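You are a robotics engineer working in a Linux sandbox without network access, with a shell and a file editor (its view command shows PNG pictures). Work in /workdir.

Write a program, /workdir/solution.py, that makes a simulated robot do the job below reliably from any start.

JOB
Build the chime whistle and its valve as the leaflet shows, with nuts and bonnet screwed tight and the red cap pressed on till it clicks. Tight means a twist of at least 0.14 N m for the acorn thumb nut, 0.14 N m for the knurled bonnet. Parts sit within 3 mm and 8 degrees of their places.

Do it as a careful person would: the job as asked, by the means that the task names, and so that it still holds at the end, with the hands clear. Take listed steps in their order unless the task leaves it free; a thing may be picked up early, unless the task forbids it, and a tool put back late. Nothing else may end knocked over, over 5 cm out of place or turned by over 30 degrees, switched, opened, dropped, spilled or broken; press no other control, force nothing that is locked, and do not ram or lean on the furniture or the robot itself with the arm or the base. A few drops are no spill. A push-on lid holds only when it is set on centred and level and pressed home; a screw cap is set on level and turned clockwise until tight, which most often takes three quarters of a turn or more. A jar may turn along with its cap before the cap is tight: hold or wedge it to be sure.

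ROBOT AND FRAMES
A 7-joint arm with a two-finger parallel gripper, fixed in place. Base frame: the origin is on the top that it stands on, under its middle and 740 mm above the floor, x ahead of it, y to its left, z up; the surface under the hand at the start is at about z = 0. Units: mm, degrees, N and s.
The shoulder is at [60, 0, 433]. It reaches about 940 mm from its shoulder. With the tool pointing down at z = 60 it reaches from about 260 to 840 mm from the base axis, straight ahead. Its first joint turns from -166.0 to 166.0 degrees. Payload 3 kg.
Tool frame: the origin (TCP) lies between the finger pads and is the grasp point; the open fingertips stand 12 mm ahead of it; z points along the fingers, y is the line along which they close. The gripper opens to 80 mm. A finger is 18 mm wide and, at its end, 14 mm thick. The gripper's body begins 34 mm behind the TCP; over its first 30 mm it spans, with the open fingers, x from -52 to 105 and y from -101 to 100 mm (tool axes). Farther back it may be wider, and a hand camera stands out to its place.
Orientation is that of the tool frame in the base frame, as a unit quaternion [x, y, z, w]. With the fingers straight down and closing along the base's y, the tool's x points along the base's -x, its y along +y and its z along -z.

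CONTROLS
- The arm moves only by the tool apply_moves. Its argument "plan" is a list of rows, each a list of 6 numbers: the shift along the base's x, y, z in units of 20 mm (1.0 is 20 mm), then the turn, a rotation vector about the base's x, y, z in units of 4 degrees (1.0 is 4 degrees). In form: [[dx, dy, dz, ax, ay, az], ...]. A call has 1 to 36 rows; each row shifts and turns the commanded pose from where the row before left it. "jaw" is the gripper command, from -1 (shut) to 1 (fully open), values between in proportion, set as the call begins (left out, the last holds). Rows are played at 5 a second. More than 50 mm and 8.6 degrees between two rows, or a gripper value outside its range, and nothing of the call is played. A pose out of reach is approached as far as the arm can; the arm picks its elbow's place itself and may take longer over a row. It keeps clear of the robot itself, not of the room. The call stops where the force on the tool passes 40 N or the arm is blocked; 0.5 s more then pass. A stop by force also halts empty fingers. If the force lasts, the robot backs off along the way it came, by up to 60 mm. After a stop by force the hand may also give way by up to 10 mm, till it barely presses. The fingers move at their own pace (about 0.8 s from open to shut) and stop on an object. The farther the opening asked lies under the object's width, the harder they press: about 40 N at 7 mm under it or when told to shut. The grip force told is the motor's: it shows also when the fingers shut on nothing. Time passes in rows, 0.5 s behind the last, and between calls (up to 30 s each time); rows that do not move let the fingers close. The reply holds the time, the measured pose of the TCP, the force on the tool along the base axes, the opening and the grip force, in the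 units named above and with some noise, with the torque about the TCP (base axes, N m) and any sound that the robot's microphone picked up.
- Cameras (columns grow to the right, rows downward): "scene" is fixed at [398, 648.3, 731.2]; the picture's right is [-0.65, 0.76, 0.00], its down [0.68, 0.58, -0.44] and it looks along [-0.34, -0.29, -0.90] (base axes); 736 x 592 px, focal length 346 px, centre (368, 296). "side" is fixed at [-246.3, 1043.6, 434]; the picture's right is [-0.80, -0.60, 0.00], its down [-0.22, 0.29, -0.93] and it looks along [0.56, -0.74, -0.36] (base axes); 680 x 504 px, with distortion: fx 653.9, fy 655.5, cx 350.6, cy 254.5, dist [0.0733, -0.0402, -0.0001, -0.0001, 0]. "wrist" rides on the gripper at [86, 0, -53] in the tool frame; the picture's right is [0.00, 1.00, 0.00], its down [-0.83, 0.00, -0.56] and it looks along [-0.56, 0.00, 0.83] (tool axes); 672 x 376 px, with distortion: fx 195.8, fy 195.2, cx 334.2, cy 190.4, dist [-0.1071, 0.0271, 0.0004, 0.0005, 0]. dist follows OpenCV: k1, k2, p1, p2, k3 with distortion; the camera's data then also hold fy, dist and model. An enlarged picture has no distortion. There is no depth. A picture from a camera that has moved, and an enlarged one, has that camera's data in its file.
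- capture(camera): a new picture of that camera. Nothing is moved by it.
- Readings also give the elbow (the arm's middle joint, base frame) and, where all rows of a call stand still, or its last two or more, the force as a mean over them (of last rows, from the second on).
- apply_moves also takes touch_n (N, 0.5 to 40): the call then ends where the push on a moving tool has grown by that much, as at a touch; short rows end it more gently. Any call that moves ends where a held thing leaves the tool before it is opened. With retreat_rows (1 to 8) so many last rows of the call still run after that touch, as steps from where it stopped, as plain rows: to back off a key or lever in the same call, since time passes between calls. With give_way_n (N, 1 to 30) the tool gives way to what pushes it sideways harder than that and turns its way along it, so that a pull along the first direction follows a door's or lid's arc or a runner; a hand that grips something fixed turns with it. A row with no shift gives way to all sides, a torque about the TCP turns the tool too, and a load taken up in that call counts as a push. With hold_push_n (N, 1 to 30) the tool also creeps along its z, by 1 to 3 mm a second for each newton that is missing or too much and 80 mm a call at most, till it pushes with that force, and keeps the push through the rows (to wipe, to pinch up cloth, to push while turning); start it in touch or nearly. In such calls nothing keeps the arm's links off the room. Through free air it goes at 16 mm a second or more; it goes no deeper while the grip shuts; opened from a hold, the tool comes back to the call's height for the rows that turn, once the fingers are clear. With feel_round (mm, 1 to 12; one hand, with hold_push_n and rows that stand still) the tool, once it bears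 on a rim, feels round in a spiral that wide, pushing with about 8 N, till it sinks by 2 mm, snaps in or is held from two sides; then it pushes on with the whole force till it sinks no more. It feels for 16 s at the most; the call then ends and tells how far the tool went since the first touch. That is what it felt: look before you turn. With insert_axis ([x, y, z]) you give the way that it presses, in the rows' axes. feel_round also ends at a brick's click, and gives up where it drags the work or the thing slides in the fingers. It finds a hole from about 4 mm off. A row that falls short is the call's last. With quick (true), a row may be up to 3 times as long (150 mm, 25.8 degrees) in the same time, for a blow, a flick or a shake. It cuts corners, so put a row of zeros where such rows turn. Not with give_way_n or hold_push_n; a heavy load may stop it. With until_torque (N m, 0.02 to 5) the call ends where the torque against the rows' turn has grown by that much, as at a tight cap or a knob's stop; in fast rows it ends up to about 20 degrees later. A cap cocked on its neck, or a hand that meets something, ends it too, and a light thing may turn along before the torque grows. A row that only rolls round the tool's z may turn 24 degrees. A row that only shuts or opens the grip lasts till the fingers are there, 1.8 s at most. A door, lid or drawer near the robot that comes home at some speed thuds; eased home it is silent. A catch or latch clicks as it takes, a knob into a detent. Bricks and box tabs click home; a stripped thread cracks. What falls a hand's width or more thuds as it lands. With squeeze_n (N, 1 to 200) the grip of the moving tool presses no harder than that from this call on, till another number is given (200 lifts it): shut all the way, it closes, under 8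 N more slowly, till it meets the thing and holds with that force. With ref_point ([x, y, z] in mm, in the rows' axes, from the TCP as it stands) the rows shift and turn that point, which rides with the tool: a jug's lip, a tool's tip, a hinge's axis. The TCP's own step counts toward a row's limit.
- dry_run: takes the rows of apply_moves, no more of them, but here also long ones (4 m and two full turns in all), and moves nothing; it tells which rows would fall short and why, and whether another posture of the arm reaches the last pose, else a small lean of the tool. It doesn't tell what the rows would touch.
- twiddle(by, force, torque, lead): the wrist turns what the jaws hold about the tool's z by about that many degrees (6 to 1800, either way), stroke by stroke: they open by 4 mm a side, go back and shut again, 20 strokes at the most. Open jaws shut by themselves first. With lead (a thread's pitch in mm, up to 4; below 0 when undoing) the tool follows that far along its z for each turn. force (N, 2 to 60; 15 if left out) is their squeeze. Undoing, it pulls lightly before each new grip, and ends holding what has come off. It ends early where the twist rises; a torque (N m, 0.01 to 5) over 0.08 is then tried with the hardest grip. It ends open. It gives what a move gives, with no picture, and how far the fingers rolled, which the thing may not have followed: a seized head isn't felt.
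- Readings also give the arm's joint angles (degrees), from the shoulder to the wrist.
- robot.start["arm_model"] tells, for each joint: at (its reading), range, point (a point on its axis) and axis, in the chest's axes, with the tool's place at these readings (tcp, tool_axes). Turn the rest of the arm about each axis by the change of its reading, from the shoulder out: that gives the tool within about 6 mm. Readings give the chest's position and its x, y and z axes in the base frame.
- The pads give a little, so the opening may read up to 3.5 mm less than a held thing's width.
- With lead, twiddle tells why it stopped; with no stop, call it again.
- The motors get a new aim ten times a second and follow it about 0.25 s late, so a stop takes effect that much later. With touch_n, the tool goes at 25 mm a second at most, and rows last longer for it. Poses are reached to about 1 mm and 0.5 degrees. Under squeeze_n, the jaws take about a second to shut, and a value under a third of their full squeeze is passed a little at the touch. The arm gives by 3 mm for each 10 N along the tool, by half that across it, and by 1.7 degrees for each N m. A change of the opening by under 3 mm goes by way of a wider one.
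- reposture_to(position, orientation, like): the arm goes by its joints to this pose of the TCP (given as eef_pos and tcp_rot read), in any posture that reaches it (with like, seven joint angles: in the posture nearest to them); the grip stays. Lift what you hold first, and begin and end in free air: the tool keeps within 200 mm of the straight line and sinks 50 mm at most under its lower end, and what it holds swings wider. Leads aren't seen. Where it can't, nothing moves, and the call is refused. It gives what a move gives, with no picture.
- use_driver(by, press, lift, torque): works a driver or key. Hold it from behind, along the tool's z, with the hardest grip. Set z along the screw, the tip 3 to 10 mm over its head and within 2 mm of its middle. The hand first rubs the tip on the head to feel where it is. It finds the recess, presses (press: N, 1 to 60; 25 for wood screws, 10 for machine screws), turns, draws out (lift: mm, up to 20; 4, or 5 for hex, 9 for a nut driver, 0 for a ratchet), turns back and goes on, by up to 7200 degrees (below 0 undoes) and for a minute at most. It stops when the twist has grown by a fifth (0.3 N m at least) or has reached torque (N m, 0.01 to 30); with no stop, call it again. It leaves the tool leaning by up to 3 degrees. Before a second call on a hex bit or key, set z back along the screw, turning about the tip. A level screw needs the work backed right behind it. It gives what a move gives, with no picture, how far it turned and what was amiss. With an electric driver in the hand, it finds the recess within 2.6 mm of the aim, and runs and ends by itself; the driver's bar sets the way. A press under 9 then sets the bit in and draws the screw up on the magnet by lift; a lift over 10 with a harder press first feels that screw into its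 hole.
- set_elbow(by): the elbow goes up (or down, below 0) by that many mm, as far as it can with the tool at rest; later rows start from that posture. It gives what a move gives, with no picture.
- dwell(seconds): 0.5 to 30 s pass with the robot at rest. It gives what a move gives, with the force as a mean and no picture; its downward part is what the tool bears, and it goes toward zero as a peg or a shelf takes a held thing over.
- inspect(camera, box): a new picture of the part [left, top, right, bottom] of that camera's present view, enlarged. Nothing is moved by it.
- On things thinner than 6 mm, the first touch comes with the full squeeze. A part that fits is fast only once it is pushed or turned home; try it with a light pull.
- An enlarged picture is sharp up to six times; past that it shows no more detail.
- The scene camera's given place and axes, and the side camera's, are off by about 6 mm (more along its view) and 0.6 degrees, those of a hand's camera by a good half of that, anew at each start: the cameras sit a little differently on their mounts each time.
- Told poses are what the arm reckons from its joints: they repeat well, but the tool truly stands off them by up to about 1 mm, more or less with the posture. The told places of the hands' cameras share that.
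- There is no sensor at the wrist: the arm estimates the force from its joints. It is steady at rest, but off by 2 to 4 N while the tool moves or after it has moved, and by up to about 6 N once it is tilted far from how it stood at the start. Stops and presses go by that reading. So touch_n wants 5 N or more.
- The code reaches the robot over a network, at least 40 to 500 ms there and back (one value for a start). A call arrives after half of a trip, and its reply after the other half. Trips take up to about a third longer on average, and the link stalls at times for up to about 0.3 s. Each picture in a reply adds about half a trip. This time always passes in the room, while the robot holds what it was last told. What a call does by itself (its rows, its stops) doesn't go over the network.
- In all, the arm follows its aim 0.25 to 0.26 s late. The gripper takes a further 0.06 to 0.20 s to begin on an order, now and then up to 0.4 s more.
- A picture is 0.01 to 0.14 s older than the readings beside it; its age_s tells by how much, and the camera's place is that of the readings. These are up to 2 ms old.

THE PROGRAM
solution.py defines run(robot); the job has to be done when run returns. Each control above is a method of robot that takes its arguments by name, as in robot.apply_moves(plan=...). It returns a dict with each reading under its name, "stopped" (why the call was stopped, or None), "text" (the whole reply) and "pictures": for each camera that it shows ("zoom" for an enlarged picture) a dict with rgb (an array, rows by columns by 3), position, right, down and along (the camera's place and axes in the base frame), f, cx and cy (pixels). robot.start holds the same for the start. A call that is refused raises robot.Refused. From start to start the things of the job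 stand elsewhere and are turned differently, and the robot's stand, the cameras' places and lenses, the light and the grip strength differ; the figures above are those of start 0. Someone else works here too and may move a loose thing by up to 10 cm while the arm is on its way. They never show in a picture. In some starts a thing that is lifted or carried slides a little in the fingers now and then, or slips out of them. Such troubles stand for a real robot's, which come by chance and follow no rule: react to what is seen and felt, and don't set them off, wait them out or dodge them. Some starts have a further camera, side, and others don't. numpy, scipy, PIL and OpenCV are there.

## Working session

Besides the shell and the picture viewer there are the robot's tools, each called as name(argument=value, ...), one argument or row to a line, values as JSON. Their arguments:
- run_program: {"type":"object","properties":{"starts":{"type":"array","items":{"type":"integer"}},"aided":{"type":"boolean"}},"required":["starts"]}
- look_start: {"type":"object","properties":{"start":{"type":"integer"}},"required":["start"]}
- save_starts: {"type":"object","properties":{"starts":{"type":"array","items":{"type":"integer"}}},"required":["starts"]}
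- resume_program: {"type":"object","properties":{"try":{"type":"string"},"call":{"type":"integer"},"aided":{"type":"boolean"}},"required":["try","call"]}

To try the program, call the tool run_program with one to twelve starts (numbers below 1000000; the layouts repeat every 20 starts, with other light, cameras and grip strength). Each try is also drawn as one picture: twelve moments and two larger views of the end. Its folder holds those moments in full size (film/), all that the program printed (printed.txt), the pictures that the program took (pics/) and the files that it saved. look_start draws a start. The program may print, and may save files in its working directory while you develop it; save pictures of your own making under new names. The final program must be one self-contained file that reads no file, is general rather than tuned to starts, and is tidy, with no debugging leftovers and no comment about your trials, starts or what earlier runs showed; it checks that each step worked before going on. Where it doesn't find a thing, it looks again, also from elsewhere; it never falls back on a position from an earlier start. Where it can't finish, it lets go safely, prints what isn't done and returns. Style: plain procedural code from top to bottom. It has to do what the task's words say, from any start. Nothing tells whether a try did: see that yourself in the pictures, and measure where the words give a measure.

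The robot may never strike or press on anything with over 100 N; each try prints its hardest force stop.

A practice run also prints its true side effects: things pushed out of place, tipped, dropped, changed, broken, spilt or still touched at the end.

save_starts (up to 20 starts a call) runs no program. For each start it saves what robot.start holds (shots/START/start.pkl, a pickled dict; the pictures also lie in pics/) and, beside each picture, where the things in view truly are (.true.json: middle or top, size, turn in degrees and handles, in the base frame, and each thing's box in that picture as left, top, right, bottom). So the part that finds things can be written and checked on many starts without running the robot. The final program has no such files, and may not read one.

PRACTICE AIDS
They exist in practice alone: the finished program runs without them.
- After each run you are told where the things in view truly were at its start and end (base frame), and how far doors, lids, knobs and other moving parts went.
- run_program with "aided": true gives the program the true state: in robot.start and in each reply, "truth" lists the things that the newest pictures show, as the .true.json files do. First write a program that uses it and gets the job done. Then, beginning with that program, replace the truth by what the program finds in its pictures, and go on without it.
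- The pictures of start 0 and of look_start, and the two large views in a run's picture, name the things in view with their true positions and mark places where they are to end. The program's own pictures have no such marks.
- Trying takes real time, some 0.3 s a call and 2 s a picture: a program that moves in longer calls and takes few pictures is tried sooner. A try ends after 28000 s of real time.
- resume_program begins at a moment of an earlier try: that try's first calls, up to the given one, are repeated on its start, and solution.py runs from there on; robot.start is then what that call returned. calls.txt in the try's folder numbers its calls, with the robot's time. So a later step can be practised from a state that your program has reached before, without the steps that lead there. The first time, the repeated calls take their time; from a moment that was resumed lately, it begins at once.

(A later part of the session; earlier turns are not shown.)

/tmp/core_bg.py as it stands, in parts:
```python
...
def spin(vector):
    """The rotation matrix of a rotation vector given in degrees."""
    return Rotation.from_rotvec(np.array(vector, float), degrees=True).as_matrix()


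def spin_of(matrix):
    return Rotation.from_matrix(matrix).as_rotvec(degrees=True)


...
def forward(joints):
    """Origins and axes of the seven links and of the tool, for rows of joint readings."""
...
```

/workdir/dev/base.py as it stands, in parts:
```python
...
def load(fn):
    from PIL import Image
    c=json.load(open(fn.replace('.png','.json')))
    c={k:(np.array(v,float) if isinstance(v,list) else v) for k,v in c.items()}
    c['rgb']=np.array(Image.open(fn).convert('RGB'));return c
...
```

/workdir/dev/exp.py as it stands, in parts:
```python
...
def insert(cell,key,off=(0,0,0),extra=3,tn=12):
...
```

```bash
cd /workdir && cat > /tmp/t3.py <<'E'
import sys;sys.path.insert(0,'/workdir/dev')
from real import *
rows=[]
for r in (21,31,20,12):
    f=open(f'runs/020_start{r}/rec.pkl','rb');last=None
    while True:
        try: c,a,x=pickle.load(f)
        except EOFError: break
        if c=='reposture_to':
            q0,q1=np.array(last['joint angles']),np.array(a['like']);P,F=forward(np.linspace(q0,q1,30));F=F[:,-1];up=F[:,2,:]
            ang=lambda u,v:np.degrees(np.arccos(np.clip(u@v,-1,1)))
            d0=ang(up,up[0]);d1=ang(up,up[-1]);t=ang(up,-UP)
            rows.append((isinstance(x,str),last['grasp_force']>5,round(d0.max()),round(np.minimum(d0,d1).max()),round(d0[-1]),round(t.max()),round(np.linalg.norm(P[-1,-1]-P[0,-1])),round(np.abs(q1-q0)[4]),round(min(q0[5],q1[5])),r))
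        if not isinstance(x,str) and 'eef_pos' in x: last=x
print('ref held maxdev0 maxdevmin enddev maxtilt dist dq5 minq6')
for r in sorted(rows,key=lambda r:-r[7])[:45]: print(*r)
E
python3 /tmp/t3.py
```

```text
ref held maxdev0 maxdevmin enddev maxtilt dist dq5 minq6
True True 32 16 32 20 299 85 -27 20
True True 33 17 33 23 302 82 -27 20
True True 24 13 24 12 279 80 -31 20
True True 27 14 27 27 210 79 -24 31
False True 28 15 28 30 266 78 0 31
False False 21 12 21 21 145 77 -4 21
False False 18 11 18 18 123 77 -25 31
False False 17 12 17 17 126 77 -4 31
False True 28 14 28 28 160 77 0 31
True True 28 14 28 28 281 77 -30 31
False True 36 19 36 36 190 77 18 31
True True 36 19 36 36 278 77 -24 31
True True 36 19 36 36 278 77 -24 31
True True 33 18 33 24 302 77 -27 20
False False 21 12 21 21 129 76 -27 21
False False 20 15 20 20 116 76 -27 21
False False 20 14 20 20 128 76 -5 21
False False 18 11 18 18 144 76 -4 31
False True 42 20 42 36 52 76 4 31
True True 19 11 19 14 265 76 -27 20
True True 39 20 39 29 309 76 -27 20
False False 17 13 17 17 109 75 -25 31
True True 28 16 28 28 283 75 -24 31
False False 32 17 32 24 172 75 8 20
True True 11 6 11 23 206 75 -23 12
False True 23 12 23 30 155 74 -10 31
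False False 33 18 33 24 300 74 -26 20
False True 12 6 12 23 81 73 -13 12
True True 31 18 31 24 297 72 -27 20
False False 26 14 26 18 586 71 14 31
False False 18 10 18 18 420 71 -3 31
False True 1 1 1 1 137 69 -2 31
False True 1 1 1 1 225 69 -2 31
True True 9 5 9 12 166 68 -19 20
False True 10 5 10 12 240 67 -31 20
True True 24 16 24 17 160 67 -25 20
True True 36 20 36 36 278 65 -26 31
False True 2 2 0 2 258 57 -4 12
True True 14 6 11 23 205 55 -12 12
False False 3 3 1 3 264 52 -4 12
False True 53 27 53 41 287 47 46 31
False True 67 34 67 64 146 47 63 31
False False 20 12 20 20 5 46 -2 12
False False 63 31 63 63 422 45 27 31
False False 12 6 12 48 152 31 61 31
```

```bash
cd /workdir && cat > /tmp/t3.py <<'E'
import sys;sys.path.insert(0,'/workdir/dev')
from real import *
rows=[]
for r in (21,31,20,12):
    f=open(f'runs/020_start{r}/rec.pkl','rb');last=None
    while True:
        try: c,a,x=pickle.load(f)
        except EOFError: break
        if c=='reposture_to' and last['grasp_force']>5:
            q0,q1=np.array(last['joint angles']),np.array(a['like']);P,F=forward(np.linspace(q0,q1,30));F=F[:,-1];P=P[:,-1]
            ang=lambda u,v:np.degrees(np.arccos(np.clip((u*v).sum(-1),-1,1)))
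            w=spin_of(F[-1]@F[0].T);S=np.array([spin(w*s)@F[0] for s in np.linspace(0,1,30)])
            up=F[:,2,:];u0,u1=up[0],up[-1];z=F[:,:,2]
            rows.append((int(isinstance(x,str)),r,'slerp',round(ang(z,S[:,:,2]).max()),round(ang(up,S[:,2]).max()),'exc',round((ang(up,u0)+ang(up,u1)-ang(u0,u1)).max()),'tilt',*np.round([ang(z[0],-UP),ang(z,-UP).max(),ang(z[-1],-UP)]).astype(int),'roll',*np.round(np.degrees(np.arcsin(F[[0,-1],2,1]))).astype(int),'rot',round(np.linalg.norm(w)),'z',*P[[0,-1],2].round().astype(int),'r',round(np.hypot(P[:,0]-60,P[:,1]).min())))
        if not isinstance(x,str) and 'eef_pos' in x: last=x
for r in sorted(rows,key=lambda r:(-r[0],-r[4]))[:36]: print(*r)
E
python3 /tmp/t3.py
```

```text
1 31 slerp 10 10 exc 6 tilt 36 36 0 roll -33 0 rot 44 z 329 197 r 272
1 12 slerp 27 10 exc 6 tilt 23 23 12 roll 5 0 rot 159 z 191 197 r 311
1 31 slerp 8 8 exc 4 tilt 36 36 0 roll -33 0 rot 73 z 329 197 r 272
1 31 slerp 8 8 exc 4 tilt 36 36 0 roll -33 0 rot 73 z 329 197 r 272
1 20 slerp 8 8 exc 3 tilt 12 24 24 roll 0 17 rot 38 z 196 176 r 155
1 20 slerp 8 8 exc 5 tilt 12 24 24 roll 0 20 rot 47 z 196 173 r 155
1 20 slerp 8 8 exc 2 tilt 12 23 23 roll 0 11 rot 34 z 196 177 r 155
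1 20 slerp 7 8 exc 2 tilt 12 29 29 roll 0 -18 rot 70 z 196 273 r 155
1 20 slerp 7 7 exc 0 tilt 12 20 20 roll 0 3 rot 34 z 196 177 r 155
1 20 slerp 7 7 exc 7 tilt 11 17 17 roll -8 -2 rot 65 z 220 186 r 284
1 31 slerp 6 6 exc 1 tilt 28 28 0 roll 28 0 rot 47 z 231 237 r 272
1 31 slerp 7 6 exc 4 tilt 28 28 0 roll 28 0 rot 46 z 231 197 r 272
1 20 slerp 6 6 exc 3 tilt 12 12 12 roll 0 5 rot 46 z 218 159 r 154
1 12 slerp 5 5 exc 0 tilt 23 23 12 roll 5 0 rot 141 z 191 197 r 311
1 20 slerp 4 4 exc 3 tilt 12 14 14 roll 0 -14 rot 67 z 196 171 r 155
1 12 slerp 4 4 exc 0 tilt 23 23 12 roll 5 0 rot 14 z 191 197 r 311
1 31 slerp 3 3 exc 2 tilt 27 27 0 roll 25 0 rot 69 z 256 197 r 272
1 20 slerp 2 2 exc 0 tilt 11 12 12 roll -8 0 rot 26 z 151 126 r 283
0 31 slerp 14 14 exc 2 tilt 41 64 64 roll 40 0 rot 76 z 180 265 r 284
0 31 slerp 12 13 exc 1 tilt 5 48 48 roll 0 0 rot 72 z 202 224 r 331
0 31 slerp 12 12 exc 2 tilt 33 41 41 roll 0 40 rot 62 z 127 180 r 316
0 31 slerp 12 12 exc 6 tilt 46 64 64 roll 43 0 rot 147 z 229 248 r 287
0 31 slerp 10 10 exc 2 tilt 26 46 46 roll 0 43 rot 142 z 204 229 r 499
0 31 slerp 10 10 exc 6 tilt 28 30 0 roll 28 0 rot 58 z 231 427 r 403
0 31 slerp 7 7 exc 1 tilt 0 28 28 roll 0 28 rot 49 z 207 232 r 504
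0 31 slerp 7 7 exc 3 tilt 0 36 36 roll 0 -33 rot 60 z 427 329 r 404
0 20 slerp 6 5 exc 4 tilt 15 45 45 roll 0 -40 rot 69 z 195 174 r 546
0 20 slerp 6 4 exc 1 tilt 45 80 80 roll -40 0 rot 67 z 174 239 r 491
0 31 slerp 3 3 exc 0 tilt 36 36 27 roll -33 8 rot 64 z 329 316 r 498
0 31 slerp 3 3 exc 0 tilt 27 27 0 roll 25 0 rot 79 z 279 137 r 304
0 31 slerp 2 2 exc 0 tilt 8 12 12 roll -6 0 rot 15 z 212 266 r 515
0 31 slerp 2 2 exc 2 tilt 27 30 27 roll 7 25 rot 66 z 316 255 r 471
0 20 slerp 2 2 exc 0 tilt 12 12 11 roll 0 -8 rot 23 z 218 151 r 154
0 12 slerp 2 2 exc 0 tilt 12 23 23 roll 0 5 rot 15 z 137 191 r 457
0 12 slerp 2 2 exc 4 tilt 0 2 0 roll 0 0 rot 42 z 131 186 r 270
0 21 slerp 1 1 exc 2 tilt 0 1 0 roll 0 0 rot 49 z 127 191 r 310
```

```bash
cd /workdir; ls; ls src dev runs; wc -l src/*.py; cat build.sh; cat solution.py
```

```text
__pycache__
build.sh
core.py
dev
mont.py
pics
runs
shots
solution.py
src
src_old1
start0
dev:
__pycache__
a1.py
a2.py
a3.py
aid.py
b1.py
base.py
c1.py
c2.py
c3.py
c4.py
c5.py
c6.py
c7.py
c8.py
dv.py
ed.py
exp.py
furn.pkl
furn.py
kin.py
mm.sh
mock.py
pl.py
real.py
rect.py
rp.py
t1.py
t2.py
t3.py
t4.py
why.py

runs:
002_start0
003_start0
004_start0
004_start11
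004_start16
004_start8
005_start0
005_start11
005_start13
005_start18
005_start5
005_start8
006_start12
007_start12
008_start32
008_start52
009_start32
010_start32
011_start52
012_start32
013_start52
014_start32
015_start52
016_start32
017_start32
018_start0
018_start1
018_start10
018_start11
018_start2
018_start3
018_start4
018_start5
018_start6
018_start7
018_start8
018_start9
019_start11
019_start13
019_start16
019_start18
020_start12
020_start20
020_start21
020_start31

src:
00_head.py
10_shapes.py
12_fixtures.py
15_hand.py
20_geom.py
30_camera.py
32_colour.py
35_models.py
40_arm.py
42_room.py
45_furniture.py
47_parts.py
50_motion.py
55_survey.py
60_plan.py
65_take.py
70_fit.py
80_screw.py
90_run.py
    11 src/00_head.py
    58 src/10_shapes.py
    47 src/12_fixtures.py
    19 src/15_hand.py
   105 src/20_geom.py
   219 src/30_camera.py
    30 src/32_colour.py
    37 src/35_models.py
    56 src/40_arm.py
    84 src/42_room.py
    97 src/45_furniture.py
   179 src/47_parts.py
   158 src/50_motion.py
   164 src/55_survey.py
   204 src/60_plan.py
   176 src/65_take.py
   124 src/70_fit.py
    87 src/80_screw.py
    82 src/90_run.py
  1937 total
cd /workdir; for f in src/*.py; do cat $f; echo; echo; done | cat -s | python3 -c "
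import sys,re
t=sys.stdin.read().rstrip()+'\n'
t=re.sub(r'\n+(def |# -{20})',r'\n\n\n\1',t)
t=re.sub(r'(# -{20}[^\n]*)\n+',r'\1\n\n',t)
t=re.sub(r'(\n    [^\n]*)\n\n([A-Z_]+ = )',r'\1\n\n\n\2',t)
print(t,end='')" > core.py
import sys; sys.path.insert(0,'/workdir/dev')
from real import *
def run(robot):
    s=int(os.getcwd().split('start')[-1]);os.system('cp /workdir/core.py .')
    play(Rec(robot),{21:[0,3,6,9,12,13,14,15],31:[2,5,8,12,13,14,15],20:[0,3,6,9,12,13,14,15],12:[1,4,7,10,12,13,14,15]}[s],3000,6)
```

```bash
cd /workdir; cat src/00_head.py src/10_shapes.py src/12_fixtures.py src/15_hand.py src/20_geom.py
```

```text
"""Builds the chime whistle and its valve in the order that the leaflet shows."""

from functools import lru_cache

import cv2
import numpy as np
from scipy.spatial.distance import cdist
from scipy.spatial.transform import Rotation

UP = np.array([0.0, 0.0, 1.0])
CIRCLE = np.column_stack([np.cos(np.arange(20) * np.pi / 10), np.sin(np.arange(20) * np.pi / 10)])
# ---------------------------------------------------------------- the kit

def turned(profile, pieces, colour, filled=0.9, crisp=1.0, sway=0.7, **more):
    """A lathe-turned part. The profile runs (radius, height) from the foot up the outside and back
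    down the inside; pieces are the height ranges in which the outside is convex."""
    profile = np.array(profile, float)
    along = np.roll(profile, -1, 0) - profile
    normal = np.column_stack([along[:, 1], -along[:, 0]]) / np.linalg.norm(along, axis=1)[:, None]
    radius, height = profile.max(0)
    solid = np.zeros((int(height * 10) + 3, int(radius * 10) + 3), np.uint8)
    cv2.fillPoly(solid, [np.rint(profile * 10 + [0, 1]).astype(np.int32)], 1)
    solid = cv2.erode(solid, np.ones((3, 3), np.uint8))
    outside = profile[:np.flatnonzero(profile[:, 1] == height)[0] + 1]
    rings = []
    for low, high, widest in pieces:
        ring = outside[(outside[:, 1] >= low) & (outside[:, 1] <= high) & (outside[:, 0] <= widest)]
        rings.append(np.vstack([np.column_stack([r * CIRCLE, np.full(len(CIRCLE), h)]) for r, h in ring]))
    sharp = (normal * np.roll(normal, 1, 0)).sum(1) < 0.8
    skin = [a + (b - a) * share for a, b in zip(outside, outside[1:])
            for share in np.linspace(0, 1, int(np.linalg.norm(b - a) / 6) + 1, endpoint=False)] + [outside[-1]]
    skin = np.array([(r * x, r * y, h) for r, h in skin for x, y in CIRCLE[::1 if r > 7 else 2]])
    return dict(profile=profile, normal=normal, sharp=sharp & (profile[:, 0] > 0.5), solid=solid, rings=rings, skin=skin,
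                radius=radius, height=height, colour=colour, filled=filled, crisp=crisp, sway=sway, **more)


def chamber(r):
    profile = [(3.5, 0), (8, 0), (8, 2), (4 + 0.52 * r, 6.6), (r, 11.5), (r, 21), (r - 2, 21), (r - 2, 12), (3.5, 12)]
    return turned(profile, [(0, 21, r)], 'brass', kind='chamber', grips=[(h, 2 * r) for h in (16.5, 13, 9)],
                  rest=93 - np.degrees(np.arctan2(r - 8, 11.5)), sway=6)


def spindle(r, h):
    profile = [(3.5, 0), (6.5, 0), (6.5, 6.5), (r, 6.5), (r, 9.5), (6.5, 9.5), (6.5, h), (3.5, h)]
    return turned(profile, [(0, h, 6.5), (6.5, 9.5, r)], 'brass', kind='spindle', grips=[(h - 12, 13), (h - 24, 13)],
                  rest=90 + np.degrees(np.arctan2(r - 6.5, h - 9.5)))


def bell(r, h):
    profile = [(r - 1.5, 0), (r, 0), (r, h - 7.5), (r + 0.4, h - 6.5), (r - 0.2, h - 5.5), (r - 0.3, h - 3), (r - 1.3, h - 1.2),
               (r - 3, h - 0.3), (r - 5, h), (3.5, h), (3.5, h - 3), (r - 1.5, h - 3)]
    return turned(profile, [(0, h, r + 1)], 'brass', kind='bell', grips=[(z, 2 * r) for z in (h - 15, h - 24, 14)], rest=90)


SHAPES = {
    'small chamber': chamber(13), 'middle chamber': chamber(16), 'large chamber': chamber(19),
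    'small spindle': spindle(10.5, 57), 'middle spindle': spindle(13.5, 70), 'large spindle': spindle(16.5, 84),
    'small bell': bell(13, 45), 'middle bell': bell(16, 58), 'large bell': bell(19, 72),
    'nut': turned([(3.3, 0), (10.1, 0), (10.1, 10), (9, 11), (5.5, 11), (3.6, 13), (5.2, 14.8), (6, 17), (5.6, 19.5),
                   (3.8, 22.3), (0.6, 25), (0, 25), (0, 10), (3.3, 10)],
                  [(0, 11, 11), (13, 25, 7)], 'brass', kind='nut', grips=[(6, 20.2), (8, 20.2)], rest=117, sway=3),
    'spring': turned([(4.5, 0), (5.75, 0), (5.75, 30), (4.5, 30)], [(0, 30, 6)], 'steel', 0.7, kind='spring', grips=[(24, 11.5)], rest=90),
    'plunger': turned([(0, 0), (3, 0), (4, 1), (4, 9), (6.3, 9), (6.3, 18), (3, 18), (3, 43.5), (2.5, 44), (0, 44)],
                      [(0, 9, 4), (9, 18, 7), (18, 44, 3)], 'steel', 0.35, 0.72, kind='plunger', grips=[(33, 6), (14, 12.4)], rest=97),
    'bonnet': turned([(9.2, 0), (13, 0), (13, 30), (10.5, 33), (3.5, 33), (3.5, 24), (9.2, 24)],
                     [(0, 33, 13)], 'brass', kind='bonnet', grips=[(25, 26), (29, 26), (12, 26)], rest=90),
    'cap': turned([(3, 0), (11, 0), (11, 11), (10, 13), (7, 14.5), (0.1, 15), (0, 15), (0, 9), (3, 9)],
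                  [(0, 15, 11)], 'red', kind='cap', grips=[(7, 22), (10, 22), (4, 22)], rest=90, sway=6),
}
SIZES = ('small', 'middle', 'large')
STUDS = {'small': (-92.0, 0, 113.0), 'middle': (-36.0, 0, 126.4), 'large': (26.0, 0, 140.0)}
VALVE = np.array([92.0, 0, 64.0])
PLATE = np.array([(-124.5, -44.6, 0), (124.5, 44.6, 11.7)])
BAR = np.array([(-111.8, -13.2, 11.7), (109.3, 13.2, 31.8)])
FITTINGS = [(turned([(0, 0), (3, 0), (3, z - 34), (1.6, z - 32), (0, z - 32)], [(0, z, 3)], 'steel'), np.array([x, 0, 32.0]))
            for x, _, z in STUDS.values()]
FITTINGS.append((turned([(0, 0), (12, 0), (12, 24.5), (9, 24.5), (9, 31), (8, 32), (6.7, 32), (6.7, 12), (0, 12)],
                        [(0, 24.5, 12), (24.5, 32, 9)], 'copper'), VALVE - 32 * UP))
STAND = np.array([(-220, -135, 55), (155, 225, 102)], float)
BOARD = np.array([(-150, -110, 0), (150, 110, 10)], float)
PEGS = np.array([(x, y) for x in (-100, 100) for y in (-72, 0, 72)] + [(0, -55), (0, 55)], float)
LEAFLET = np.array([(0, -205, 0), (0, 205, 306)], float)
LEAFLET_LEAN = 27.0
EASEL = np.array([(60, -211, 0), (220, 211, 120)], float)
WALL = 220.0
MAP_STEP = 5.0
MAP = np.dstack(np.meshgrid(np.arange(-500, 1000, MAP_STEP), np.arange(-950, 950, MAP_STEP)))


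def step(title, name, onto, bare, entry, inside, home, drop=0.0, **more):
    """A step of the leaflet. The part goes onto something of which the top bare mm can be seen. Entry,
    inside and home are heights of its foot: as it meets that, as it is surely on, and as it sits.
    It may be let go up to drop mm short of home."""
    over = onto[1] + onto[0]['height'] * UP
    return dict(title=title, name=name, onto=onto, over=over, bare=bare, entry=entry, inside=inside, home=home, drop=drop, **more)


def leaflet_steps():
    studs = [(size, stud, STUDS[size][2]) for size, stud in zip(SIZES, FITTINGS)]
    steps = [step(f'{size} chamber', f'{size} chamber', stud, 20, tip, tip - 8, 31.8, 66) for size, stud, tip in studs]
    steps += [step(f'{size} spindle', f'{size} spindle', stud, 20, tip, tip - 8, 44.2, 20) for size, stud, tip in studs]
    for size, stud, tip in studs:
        entry = tip + 3 - SHAPES[f'{size} bell']['height']
        steps.append(step(f'{size} bell', f'{size} bell', stud, 10, entry, entry - 5, 61.0, 2))
    for size, stud, tip in studs:
        tight = 61.0 + SHAPES[f'{size} bell']['height']
        steps.append(step(f'nut on the {size} bell', 'nut', stud, 6, tip, tip + 2, tip - 1.5, tight=tight, grip=(15,)))
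    spring, plunger = SHAPES['spring'], SHAPES['plunger']
    return steps + [
        step('spring', 'spring', FITTINGS[3], 8, 64, 59, 44, 10),
        step('plunger', 'plunger', (spring, VALVE - 20 * UP), 6, 74, 70, 65.5),
        step('bonnet', 'bonnet', (plunger, VALVE + 2 * UP), 18, 86, 62.7, 60.3, tight=56.5, grip=(27, 30, 33, 35, 37)),
        step('red cap', 'cap', (plunger, VALVE - 1.5 * UP), 12, 106.5, 105, 100)]


STEPS = leaflet_steps()
EDGE_CONTRAST = 0.012
HOVER = 65.0
FINE_SPANS = (1.5, 1, 0.7, 0.5, 0.3, 0.25)
SQUEEZE = {'nut': 28, 'bonnet': 24}
COLOURS = {'brass': (7, 61), 'red': (7, 33), 'steel': (3, 23)}  # the least and the greatest width of a part's patch
TILE = (174, 35, 494, 215)
SURE, DOUBTFUL = 0.55, 0.25


def hand_boxes(opening):
    """The hand as boxes in the tool frame: fingers first, then body, camera and wrist."""
    gap = opening / 2
    boxes = []
    for x, inner, outer, back, front in ((9, 0, 14, -10, 12), (10, 7, 21, -22, -10), (10.5, 12, 26.5, -34, -22)):
        boxes += [((-x, gap + inner, back), (x, gap + outer, front)), ((-x, -gap - outer, back), (x, -gap - inner, front))]
    boxes += [((-21, -102, -70), (21, 102, -34)), ((-32, -104, -128), (32, 104, -62)), ((-53, -18, -88), (-20, 18, -41)),
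              ((72, -15, -90), (113, 15, -46)), ((30, -7, -102), (80, 7, -66)), ((-46, -46, -260), (46, 46, -104)),
              ((-72, -90, -150), (72, 0, -104))]
    return np.array(boxes, float)
# ---------------------------------------------------------------- geometry

def unit(v):
    v = np.asarray(v, float)
    return v / np.maximum(np.linalg.norm(v, axis=-1, keepdims=True), 1e-9)


def turn(axis, degrees):
    """Rotation matrices about the x, y or z axis (0, 1 or 2)."""
    a = np.radians(np.asarray(degrees, float))
    i, j = (axis + 1) % 3, (axis + 2) % 3
    m = np.zeros(a.shape + (3, 3))
    m[..., axis, axis] = 1
    m[..., i, i] = m[..., j, j] = np.cos(a)
    m[..., j, i] = np.sin(a)
    m[..., i, j] = -np.sin(a)
    return m


def spin(vector):
    """The rotation matrix of a rotation vector given in degrees."""
    return Rotation.from_rotvec(np.array(vector, float), degrees=True).as_matrix()


def spin_of(matrix):
    return Rotation.from_matrix(matrix).as_rotvec(degrees=True)


def angle_between(a, b):
    return np.degrees(np.arccos(np.clip(np.dot(unit(a), unit(b)), -1, 1)))


def heading(v):
    return np.degrees(np.arctan2(v[1], v[0]))


def pointing(azimuth, tilt):
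    """The unit vector that leans from upright by tilt, towards azimuth."""
    return turn(2, azimuth) @ turn(1, tilt) @ UP


def frame_about(axis, towards=(1.0, 0.013, 0.007)):
    first = unit(towards - np.dot(towards, axis) * axis)
    return np.column_stack([first, np.cross(axis, first), axis])


def tool_frame(azimuth, tilt=0.0):
    """The tool pointing down with its camera towards azimuth; a positive tilt raises the camera."""
    return turn(2, azimuth) @ turn(1, -np.asarray(tilt, float)) @ np.diag([1.0, -1.0, -1.0])


def placed(pose, points):
    """Points given in the frame of a level thing at pose (x, y, yaw), in the base frame."""
    return np.asarray(points, float) @ turn(2, pose[2]).T + [pose[0], pose[1], 0]


def relative(pose, points):
    return (np.asarray(points, float) - [pose[0], pose[1], 0]) @ turn(2, pose[2])


def corners(low, high):
    return np.array([[x, y, z] for x in (low[0], high[0]) for y in (low[1], high[1]) for z in (low[2], high[2])], float)


def box_distance(points, low, high):
    """Signed distance of points from an axis-parallel box."""
    d = np.maximum(low - points, points - high)
    return np.linalg.norm(np.maximum(d, 0), axis=-1) + np.minimum(d.max(-1), 0)


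def crosses_box(points, eye, low, high):
    """Whether the line of sight from each point to the eye passes through an axis-parallel box."""
    way = eye - points
    way = np.where(np.abs(way) < 1e-9, 1e-9, way)
    a, b = (low - points) / way, (high - points) / way
    return np.maximum(np.minimum(a, b).max(-1), 0) < np.minimum(np.maximum(a, b).min(-1), 1)


def box_edges(low, high, step, eye=None):
    """Points along a box's edges and their directions; with an eye, only those that it can see."""
    points, tangents = [np.zeros((0, 3))], [np.zeros((0, 3))]
    for k in range(3):
        i, j = (k + 1) % 3, (k + 2) % 3
        count = max(1, int((high[k] - low[k]) / step))
        for a, b in ((low, low), (low, high), (high, low), (high, high)):
            if eye is None or any(eye[n] < low[n] if side is low else eye[n] > high[n] for n, side in ((i, a), (j, b))):
                line = np.zeros((count, 3))
                line[:, k], line[:, i], line[:, j] = low[k] + (np.arange(count) + 0.5) / count * (high[k] - low[k]), a[i], b[j]
                points.append(line)
                tangents.append(np.tile(np.eye(3)[k], (count, 1)))
    return np.vstack(points), np.vstack(tangents)


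def behind_part(shape, foot, axis, points, eye):
    """Whether a turned part, taken as a stack of cylinders, hides points from the eye."""
    frame = frame_about(axis)
    start, way = (points - foot) @ frame, (eye - points) @ frame
    way[:, 2] += 1e-6
    nearest = -(start[:, :2] * way[:, :2]).sum(1) / np.maximum((way[:, :2] ** 2).sum(1), 1e-9)
    hidden = np.zeros(len(points), bool)
    for ring in shape['rings']:
        ends = np.sort((np.array([[ring[:, 2].min()], [ring[:, 2].max()]]) - start[:, 2]) / way[:, 2], 0).clip(0, 1)
        closest = start[:, :2] + np.clip(nearest, *ends)[:, None] * way[:, :2]
        hidden |= (ends[1] > ends[0]) & (np.linalg.norm(closest, axis=1) < ring[:, 0].max() + 0.3)
    return hidden
```

```bash
cd /workdir; cat src/40_arm.py src/42_room.py src/50_motion.py
```

```text
# ---------------------------------------------------------------- the arm and the room around it

SHOULDER = np.array([60.0, 0.0, 433.0])
LIMITS = np.array([[-163, 163], [-98, 98], [-163, 163], [8, 173], [-163, 163], [-32, 178], [-207, 117]], float)
LINKS = [(0, 0, 0), (0, 0, -90), (0, 316, 90), (82.5, 0, 90), (-82.5, 384, -90), (0, 0, 90), (88, 0, 90)]
FLANGE = 207.0
TUCKED = np.array([0, -25, 0, 145, 0, 60, 0.0])
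SWIVELS = 90 * np.linspace(-1, 1, 91) * np.abs(np.linspace(-1, 1, 91)) ** 1.2
ARM_BALLS = np.array([(2, 0, 0, -70, 65), (2, 82, 40, 0, 65), (3, 0, 0, 40, 65), (4, 0, 0, -240, 62), (4, 0, 35, -165, 55),
                      (4, 0, 80, -85, 42), (4, 0, 70, 0, 62), (5, 0, 0, 0, 58), (5, 88, 35, 0, 56), (5, 88, -25, 0, 52)])



def forward(joints):
    """Origins and axes of the seven links and of the tool, for rows of joint readings."""
    angles = np.asarray(joints, float) * [1, 1, 1, -1, 1, -1, 1] + [0, 0, 0, 0, 0, 180, 180]
    p = np.broadcast_to(SHOULDER, angles.shape[:-1] + (3,))
    R = np.broadcast_to(np.eye(3), angles.shape[:-1] + (3, 3))
    points, frames = [], []
    for k, (a, d, twist) in enumerate(LINKS):
        p = p + a * R[..., 0]
        R = R @ turn(0, twist) @ turn(2, angles[..., k])
        p = p + d * R[..., 2]
        points.append(p)
        frames.append(R)
    return np.stack(points + [p + FLANGE * R[..., 2]], -2), np.stack(frames + [R], -3)


def inverse(p, R):
    """The postures that reach a tool pose, for a range of angles of the last joint."""
    last = (np.append(SWIVELS, SWIVELS + 180) - heading(R.T @ (p - SHOULDER)) + 225) % 360 - 225
    R6 = R @ turn(2, -(last + 180)) @ turn(0, -90)
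    wrist = p - FLANGE * R[:, 2] - 88 * R6[..., 0]
    back = np.einsum('nji,nj->ni', R6, SHOULDER - wrist)
    upper, lower = np.hypot(316, 82.5), np.hypot(384, 82.5)
    with np.errstate(invalid='ignore'):
        inner = np.arccos((upper ** 2 + lower ** 2 - (back ** 2).sum(1)) / (2 * upper * lower))
        q4 = inner - np.arctan2(82.5, 316) - np.arctan2(82.5, 384) - np.pi
        across = 82.5 - 82.5 * np.cos(q4) - 316 * np.sin(q4)
        along = -384 + 82.5 * np.sin(q4) - 316 * np.cos(q4)
        spread = np.arccos(along / np.hypot(back[:, 0], back[:, 1]))
    found = []
    for side in (1, -1):
        q6 = np.arctan2(back[:, 0], back[:, 1]) + side * spread
        R5 = R6 @ turn(2, -np.degrees(q6)) @ turn(0, -90)
        local = np.einsum('nji,nj->ni', R5, SHOULDER - wrist)
        q5 = np.arctan2(-local[:, 1] * np.sign(across), local[:, 0] * np.sign(across))
        R3 = R5 @ turn(2, -np.degrees(q5)) @ turn(0, 90) @ turn(2, -np.degrees(q4)) @ turn(0, -90)
        for flip in (1, -1):
            q1 = np.arctan2(flip * R3[:, 1, 2], flip * R3[:, 0, 2])
            q2 = flip * np.arccos(np.clip(R3[:, 2, 2], -1, 1))
            q3 = np.arctan2(flip * R3[:, 2, 1], -flip * R3[:, 2, 0])
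            q = np.degrees(np.stack([q1, q2, q3, -q4, q5, np.pi - q6], 1))
            found.append(np.column_stack([(q + 180) % 360 - 180, last]))
    found = np.vstack(found)
    return found[np.all((found > LIMITS[:, 0]) & (found < LIMITS[:, 1]), 1)]
def surface(part):
    """Points on the outside of a part, in the frame that its foot and axis are given in."""
    return part['foot'] + SHAPES[part['name']]['skin'] @ frame_about(part['axis']).T


def middle(part):
    return part['foot'] + part['axis'] * SHAPES[part['name']]['height'] / 2


def room_of(cell, without=None, pegs=True):
    """What the robot must keep off: big things as blocks, small things as points."""
    blocks = [(np.zeros(3), np.eye(3), np.array([(-3000, -3000, -500), (3000, 3000, 0.3)])), (np.zeros(3), np.eye(3), STAND)]
    points = [np.zeros((0, 3))] + [surface(part) for part in cell['loose'] if part is not without]
    if cell['wall'] is not None:
        blocks.append((placed(cell['wall'], np.zeros(3)), turn(2, cell['wall'][2]), np.array([(-12, -3000, 0), (3000, 3000, 3000)])))
    if cell['leaflet'] is not None:
        origin, R = placed(cell['leaflet'], np.zeros(3)), turn(2, cell['leaflet'][2])
        blocks.append((origin, R @ turn(1, LEAFLET_LEAN), LEAFLET + [(-6, -6, 0), (60, 6, 8)]))
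        blocks.append((origin, R, EASEL))
    for board in cell['boards']:
        blocks.append((placed(board, np.zeros(3)), turn(2, board[2]), BOARD))
        points += [placed(board, [(x + dx, y + dy, z) for x, y in PEGS for dx, dy in 4 * CIRCLE[::5] for z in (16, 23, 30)])] * pegs
    if cell['manifold'] is not None:
        pose = cell['manifold']
        blocks += [(placed(pose, np.zeros(3)), turn(2, pose[2]), box) for box in (PLATE, BAR + [(0, 0, 0), (17, 0, 0)])]
        points += [placed(pose, foot + shape['skin']) for shape, foot in FITTINGS]
        points += [placed(pose, surface(part)) for part in cell['built']]
    return [np.array(column, float) for column in zip(*blocks)], np.vstack(points)


def block_distance(room, points):
    origins, frames, boxes = room[0]
    return box_distance((points - origins[:, None]) @ frames, boxes[:, :1], boxes[:, 1:]).min(0)


@lru_cache(maxsize=None)
def hand_model(opening):
    """The hand's boxes, with a margin on all but the fingers, and points along their edges."""
    boxes = hand_boxes(opening)
    boxes[6:] += [[-1.5], [1.5]]
    points = [box_edges(low, high, step=6 if k < 6 else 22)[0] for k, (low, high) in enumerate(boxes)]
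    return boxes, np.vstack(points + [corners(low, high) for low, high in boxes])


def hand_clearance(room, p, R, opening):
    boxes, skin = hand_model(int(np.ceil(opening)))
    skin = p + skin @ R.T
    column = np.maximum(np.hypot(*(skin - SHOULDER)[:, :2].T) - 85, skin[:, 2] - 520).min()
    near = (room[1] - p) @ R
    near = near[np.all((near > [-95, -125, -280]) & (near < [135, 125, 35]), 1)]
    return min(block_distance(room, skin).min(), column, box_distance(near[:, None], boxes[:, 0], boxes[:, 1]).min(initial=25))


def arm_clearance(room, postures):
    """How far the arm above the hand stays from the room, for rows of joint readings."""
    origins, frames = forward(postures)
    link = ARM_BALLS[:, 0]
    balls = origins[:, link] + np.einsum('nbij,bj->nbi', frames[:, link], ARM_BALLS[:, 1:4])
    gap = block_distance(room, balls.reshape(-1, 3)).reshape(balls.shape[:2])
    gap[:, 6:] = np.minimum(gap, np.maximum(np.linalg.norm((balls - SHOULDER)[..., :2], axis=2) - 85, balls[..., 2] - 520))[:, 6:]
    low = balls[..., 2] < 260
    if low.any() and len(room[1]):
        gap[low] = np.minimum(gap[low], np.linalg.norm(balls[low][:, None] - room[1][::7], axis=2).min(1))
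    return (gap - ARM_BALLS[:, 4]).min(1) - 8


def strain(postures):
    """How awkward postures are: twisted, near a joint's stop or nearly stretched out."""
    slack = np.minimum(postures - LIMITS[:, 0], LIMITS[:, 1] - postures)
    return (np.abs(postures[:, 2]) / 40 + np.abs(postures[:, 4]) / 100 + ((np.maximum(10 - slack, 0) / 6) ** 2).sum(1)
            + (np.maximum(48 - postures[:, 3], 0) / 7) ** 2 + np.maximum(np.abs(postures[:, 0]) - 115, 0) / 10)


def posture_for(room, p, R, near=None, weight=0.002):
    """The easiest posture for a tool pose that keeps the arm clear, and its cost; or None."""
    postures = inverse(p, R)
    cost = strain(postures) + (0 if near is None else weight * np.abs(postures - near).sum(1))
    order = np.argsort(cost)
    for batch in (order[:1], order[4::6]):
        if len(batch):
            clear = batch[arm_clearance(room, postures[batch]) > 0]
            if len(clear):
                return postures[clear[0]], cost[clear[0]]
    return None
# ---------------------------------------------------------------- moving and looking

class Trouble(Exception):
    """A step did not go as planned."""


class NoWay(Trouble):
    """No way was found for a move, and nothing has moved."""


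def note(cell, reply):
    cell['p'], cell['R'] = np.array(reply['eef_pos'], float), Rotation.from_quat(reply['tcp_rot']).as_matrix()
    cell['joints'], cell['opening'] = np.array(reply['joint angles'], float), reply['opening']
    cell['aim'], cell['gripping'] = (cell['p'], cell['R']), reply['grasp_force'] > 5


def send(cell, control, **arguments):
    """Calls a control, takes its readings in, and notices when a held part has gone."""
    reply = getattr(cell['robot'], control)(**arguments)
    if 'eef_pos' in reply:
        note(cell, reply)
        cell['clicked'] |= 'click' in reply['text'].lower()
        hold = cell['held']
        if hold is not None and cell['opening'] < 1.5:
            cell['held'], cell['lost'] = None, (hold['name'], cell['p'])
            raise Trouble(f"the {hold['name']} slipped out of the fingers")
        if hold is not None and not hold.get('unsure') and abs(cell['opening'] - hold['gap']) > 2.5:
            hold['unsure'] = True
            raise Trouble(f"the {hold['name']} has shifted in the fingers")
    return reply


def slide(cell, p, R=None, speed=120.0, rest=1, **options):
    """Moves the tool along a straight line, at about speed mm/s, and lets it come to rest."""
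    start, start_R = cell['aim']
    R = start_R if R is None else R
    shift, twist = p - start, spin_of(R @ start_R.T)
    count = int(np.clip(np.ceil(max(np.linalg.norm(shift) * 5 / speed, np.linalg.norm(twist) / 8)), 1, 36 - rest))
    row = np.concatenate([shift / 20, twist / 4]) / count
    reply = send(cell, 'apply_moves', plan=[row.tolist()] * count + [[0.0] * 6] * rest, **options)
    if not reply['stopped'] and np.linalg.norm(cell['p'] - p) < 5:
        cell['aim'] = p, R
    elif "row's line" in (reply['stopped'] or ''):
        cell['aim'] = start + unit(shift) * np.dot(cell['p'] - start, unit(shift)), R
    return reply


def go(cell, p, R=None, speed=120.0, **options):
    """A straight move through free air that has to arrive."""
    reply = slide(cell, p, R, speed, **options)
    if reply['stopped'] or np.linalg.norm(cell['p'] - p) > 3:
        raise Trouble(f"a move fell short ({reply['stopped']})")


def set_jaws(cell, opening, **options):
    return slide(cell, *cell['aim'], rest=0, jaw=float(np.clip(opening / 40 - 1, -1, 1)), **options)


def carried(cell, p, R):
    return np.zeros((0, 3)) if cell['held'] is None else p + surface(cell['held']) @ R.T


def lowest(cell, p, R):
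    """The height of the lowest point of the hand and of what it holds."""
    return np.vstack([p + hand_model(80)[1] @ R.T, carried(cell, p, R)])[:, 2].min()


def pose_is_clear(cell, room, p, R, margin):
    load = carried(cell, p, R)[::5]
    if len(load) and min(block_distance(room, load).min(), cdist(load, room[1][::3]).min(initial=99)) < margin:
        return False
    return hand_clearance(room, p, R, cell['opening']) > margin


def sweep_is_clear(cell, room, first, last):
    postures = np.linspace(first, last, int(np.abs(last - first).max() / 5) + 3)
    origins, frames = forward(postures)
    return arm_clearance(room, postures).min() > 0 and all(
        lowest(cell, p, R) > 100 and pose_is_clear(cell, room, p, R, 14) for p, R in zip(origins[:, -1], frames[:, -1]))


def raised(cell, room, p, R, posture, height):
    """A pose in the open from which nothing of the hand hangs below height, reached from p on a free line."""
    rise = height - lowest(cell, p, R)
    if rise < 10 and pose_is_clear(cell, room, p, R, 16):
        return p, posture
    inward = heading(SHOULDER - p)
    for slant, side in [(0, 0)] + [(slant, side) for slant in (20, 42) for side in (0, 180, 70, -70)]:
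        top = p + max(rise, 40) * pointing(inward + side, slant) / np.cos(np.radians(slant))
        found = pose_is_clear(cell, room, top, R, 16) and posture_for(room, top, R, posture, 0.03)
        if found and found[1] < 12 and all(pose_is_clear(cell, room, q, R, 0) for q in np.linspace(p, top, 6)[1:]):
            return top, found[0]
    return None


def swing(cell, posture):
    """Goes to a posture by the joints, in stretches that stay close to the way that was checked."""
    first = cell['joints']
    count = int(np.ceil(np.max(np.abs(posture - first) / [65, 50, 70, 50, 90, 70, 200])))
    for step in np.linspace(first, posture, count + 1)[1:]:
        origins, frames = forward(step)
        try:
            reply = send(cell, 'reposture_to', position=origins[-1].tolist(), like=step.tolist(),
                         orientation=Rotation.from_matrix(frames[-1]).as_quat().tolist())
        except cell['robot'].Refused as refusal:
            raise Trouble(f'the arm cannot go there ({refusal})')
        if reply['stopped']:
            raise Trouble(f"the arm was stopped ({reply['stopped']})")
        cell['aim'] = origins[-1], frames[-1]


def travel(cell, p, R, posture, rest=2, opening=None):
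    """Goes up, across above everything, and down to a pose in free air, setting the fingers at the last."""
    room = room_of(cell)
    jaws = {} if opening is None else dict(jaw=opening / 40 - 1)
    if np.trace(R.T @ cell['R']) > 2.9 and np.linalg.norm(p - cell['p']) < 120 and np.abs(posture - cell['joints']).max() < 40:
        if all(pose_is_clear(cell, room, q, R, 8) for q in np.linspace(cell['p'], p, 6)[1:]):
            return go(cell, p, R, speed=160, rest=2, **jaws)
    for shares in ((), (0.5,), (0.1, 0.9), (0, 1)):
        for height in (110, 180, 250, 330):
            start, end = raised(cell, room, cell['p'], cell['R'], cell['joints'], height), raised(cell, room, p, R, posture, height)
            if start is None or end is None:
                continue
            stops = [TUCKED + (start[1] + share * (end[1] - start[1])) * [1, 0, 0, 0, 0, 0, 1] for share in shares] + [end[1]]
            if all(sweep_is_clear(cell, room, a, b) for a, b in zip([start[1]] + stops, stops)):
                if np.linalg.norm(start[0] - cell['p']) > 5:
                    slide(cell, start[0], speed=160, rest=0)
                for stop in stops:
                    swing(cell, stop)
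                if rest or np.linalg.norm(end[0] - p) > 5:
                    go(cell, p, R, speed=160, rest=rest, **jaws)
                return
    raise NoWay('no free way there')


def camera_at(cell, p, R):
    """The wrist camera as it would stand with the tool at a pose."""
    offset, axes = cell['mount']
    return correct(dict(cell['lens'], told_p=p + R @ offset, told_R=axes @ R.T, tool=(p, R, cell['opening'])), cell['error'])


def photograph(cell, box=None):
    if box is None:
        view = as_view(send(cell, 'capture', camera='wrist')['pictures']['wrist'])
    else:
        view = as_view(send(cell, 'inspect', camera='wrist', box=[int(round(v)) for v in box])['pictures']['zoom'])
    offset, axes = cell['mount']
    R = view['told_R'].T @ axes
    view['tool'] = (view['told_p'] - R @ offset, R, cell['opening'])
    return correct(view, cell['error'])


def look_at(cell, points, pad):
    """An enlarged picture from the wrist of the points and pad mm around them."""
    pixels = project(camera_at(cell, cell['p'], cell['R']), (points[:, None] + pad * np.vstack([np.eye(3), -np.eye(3)])).reshape(-1, 3))
    size = np.array(cell['lens']['rgb'].shape[1::-1])
    low = np.clip(pixels.min(0), 0, size - 40)
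    return photograph(cell, [*low, *np.clip(pixels.max(0), low + 40, size)])
```

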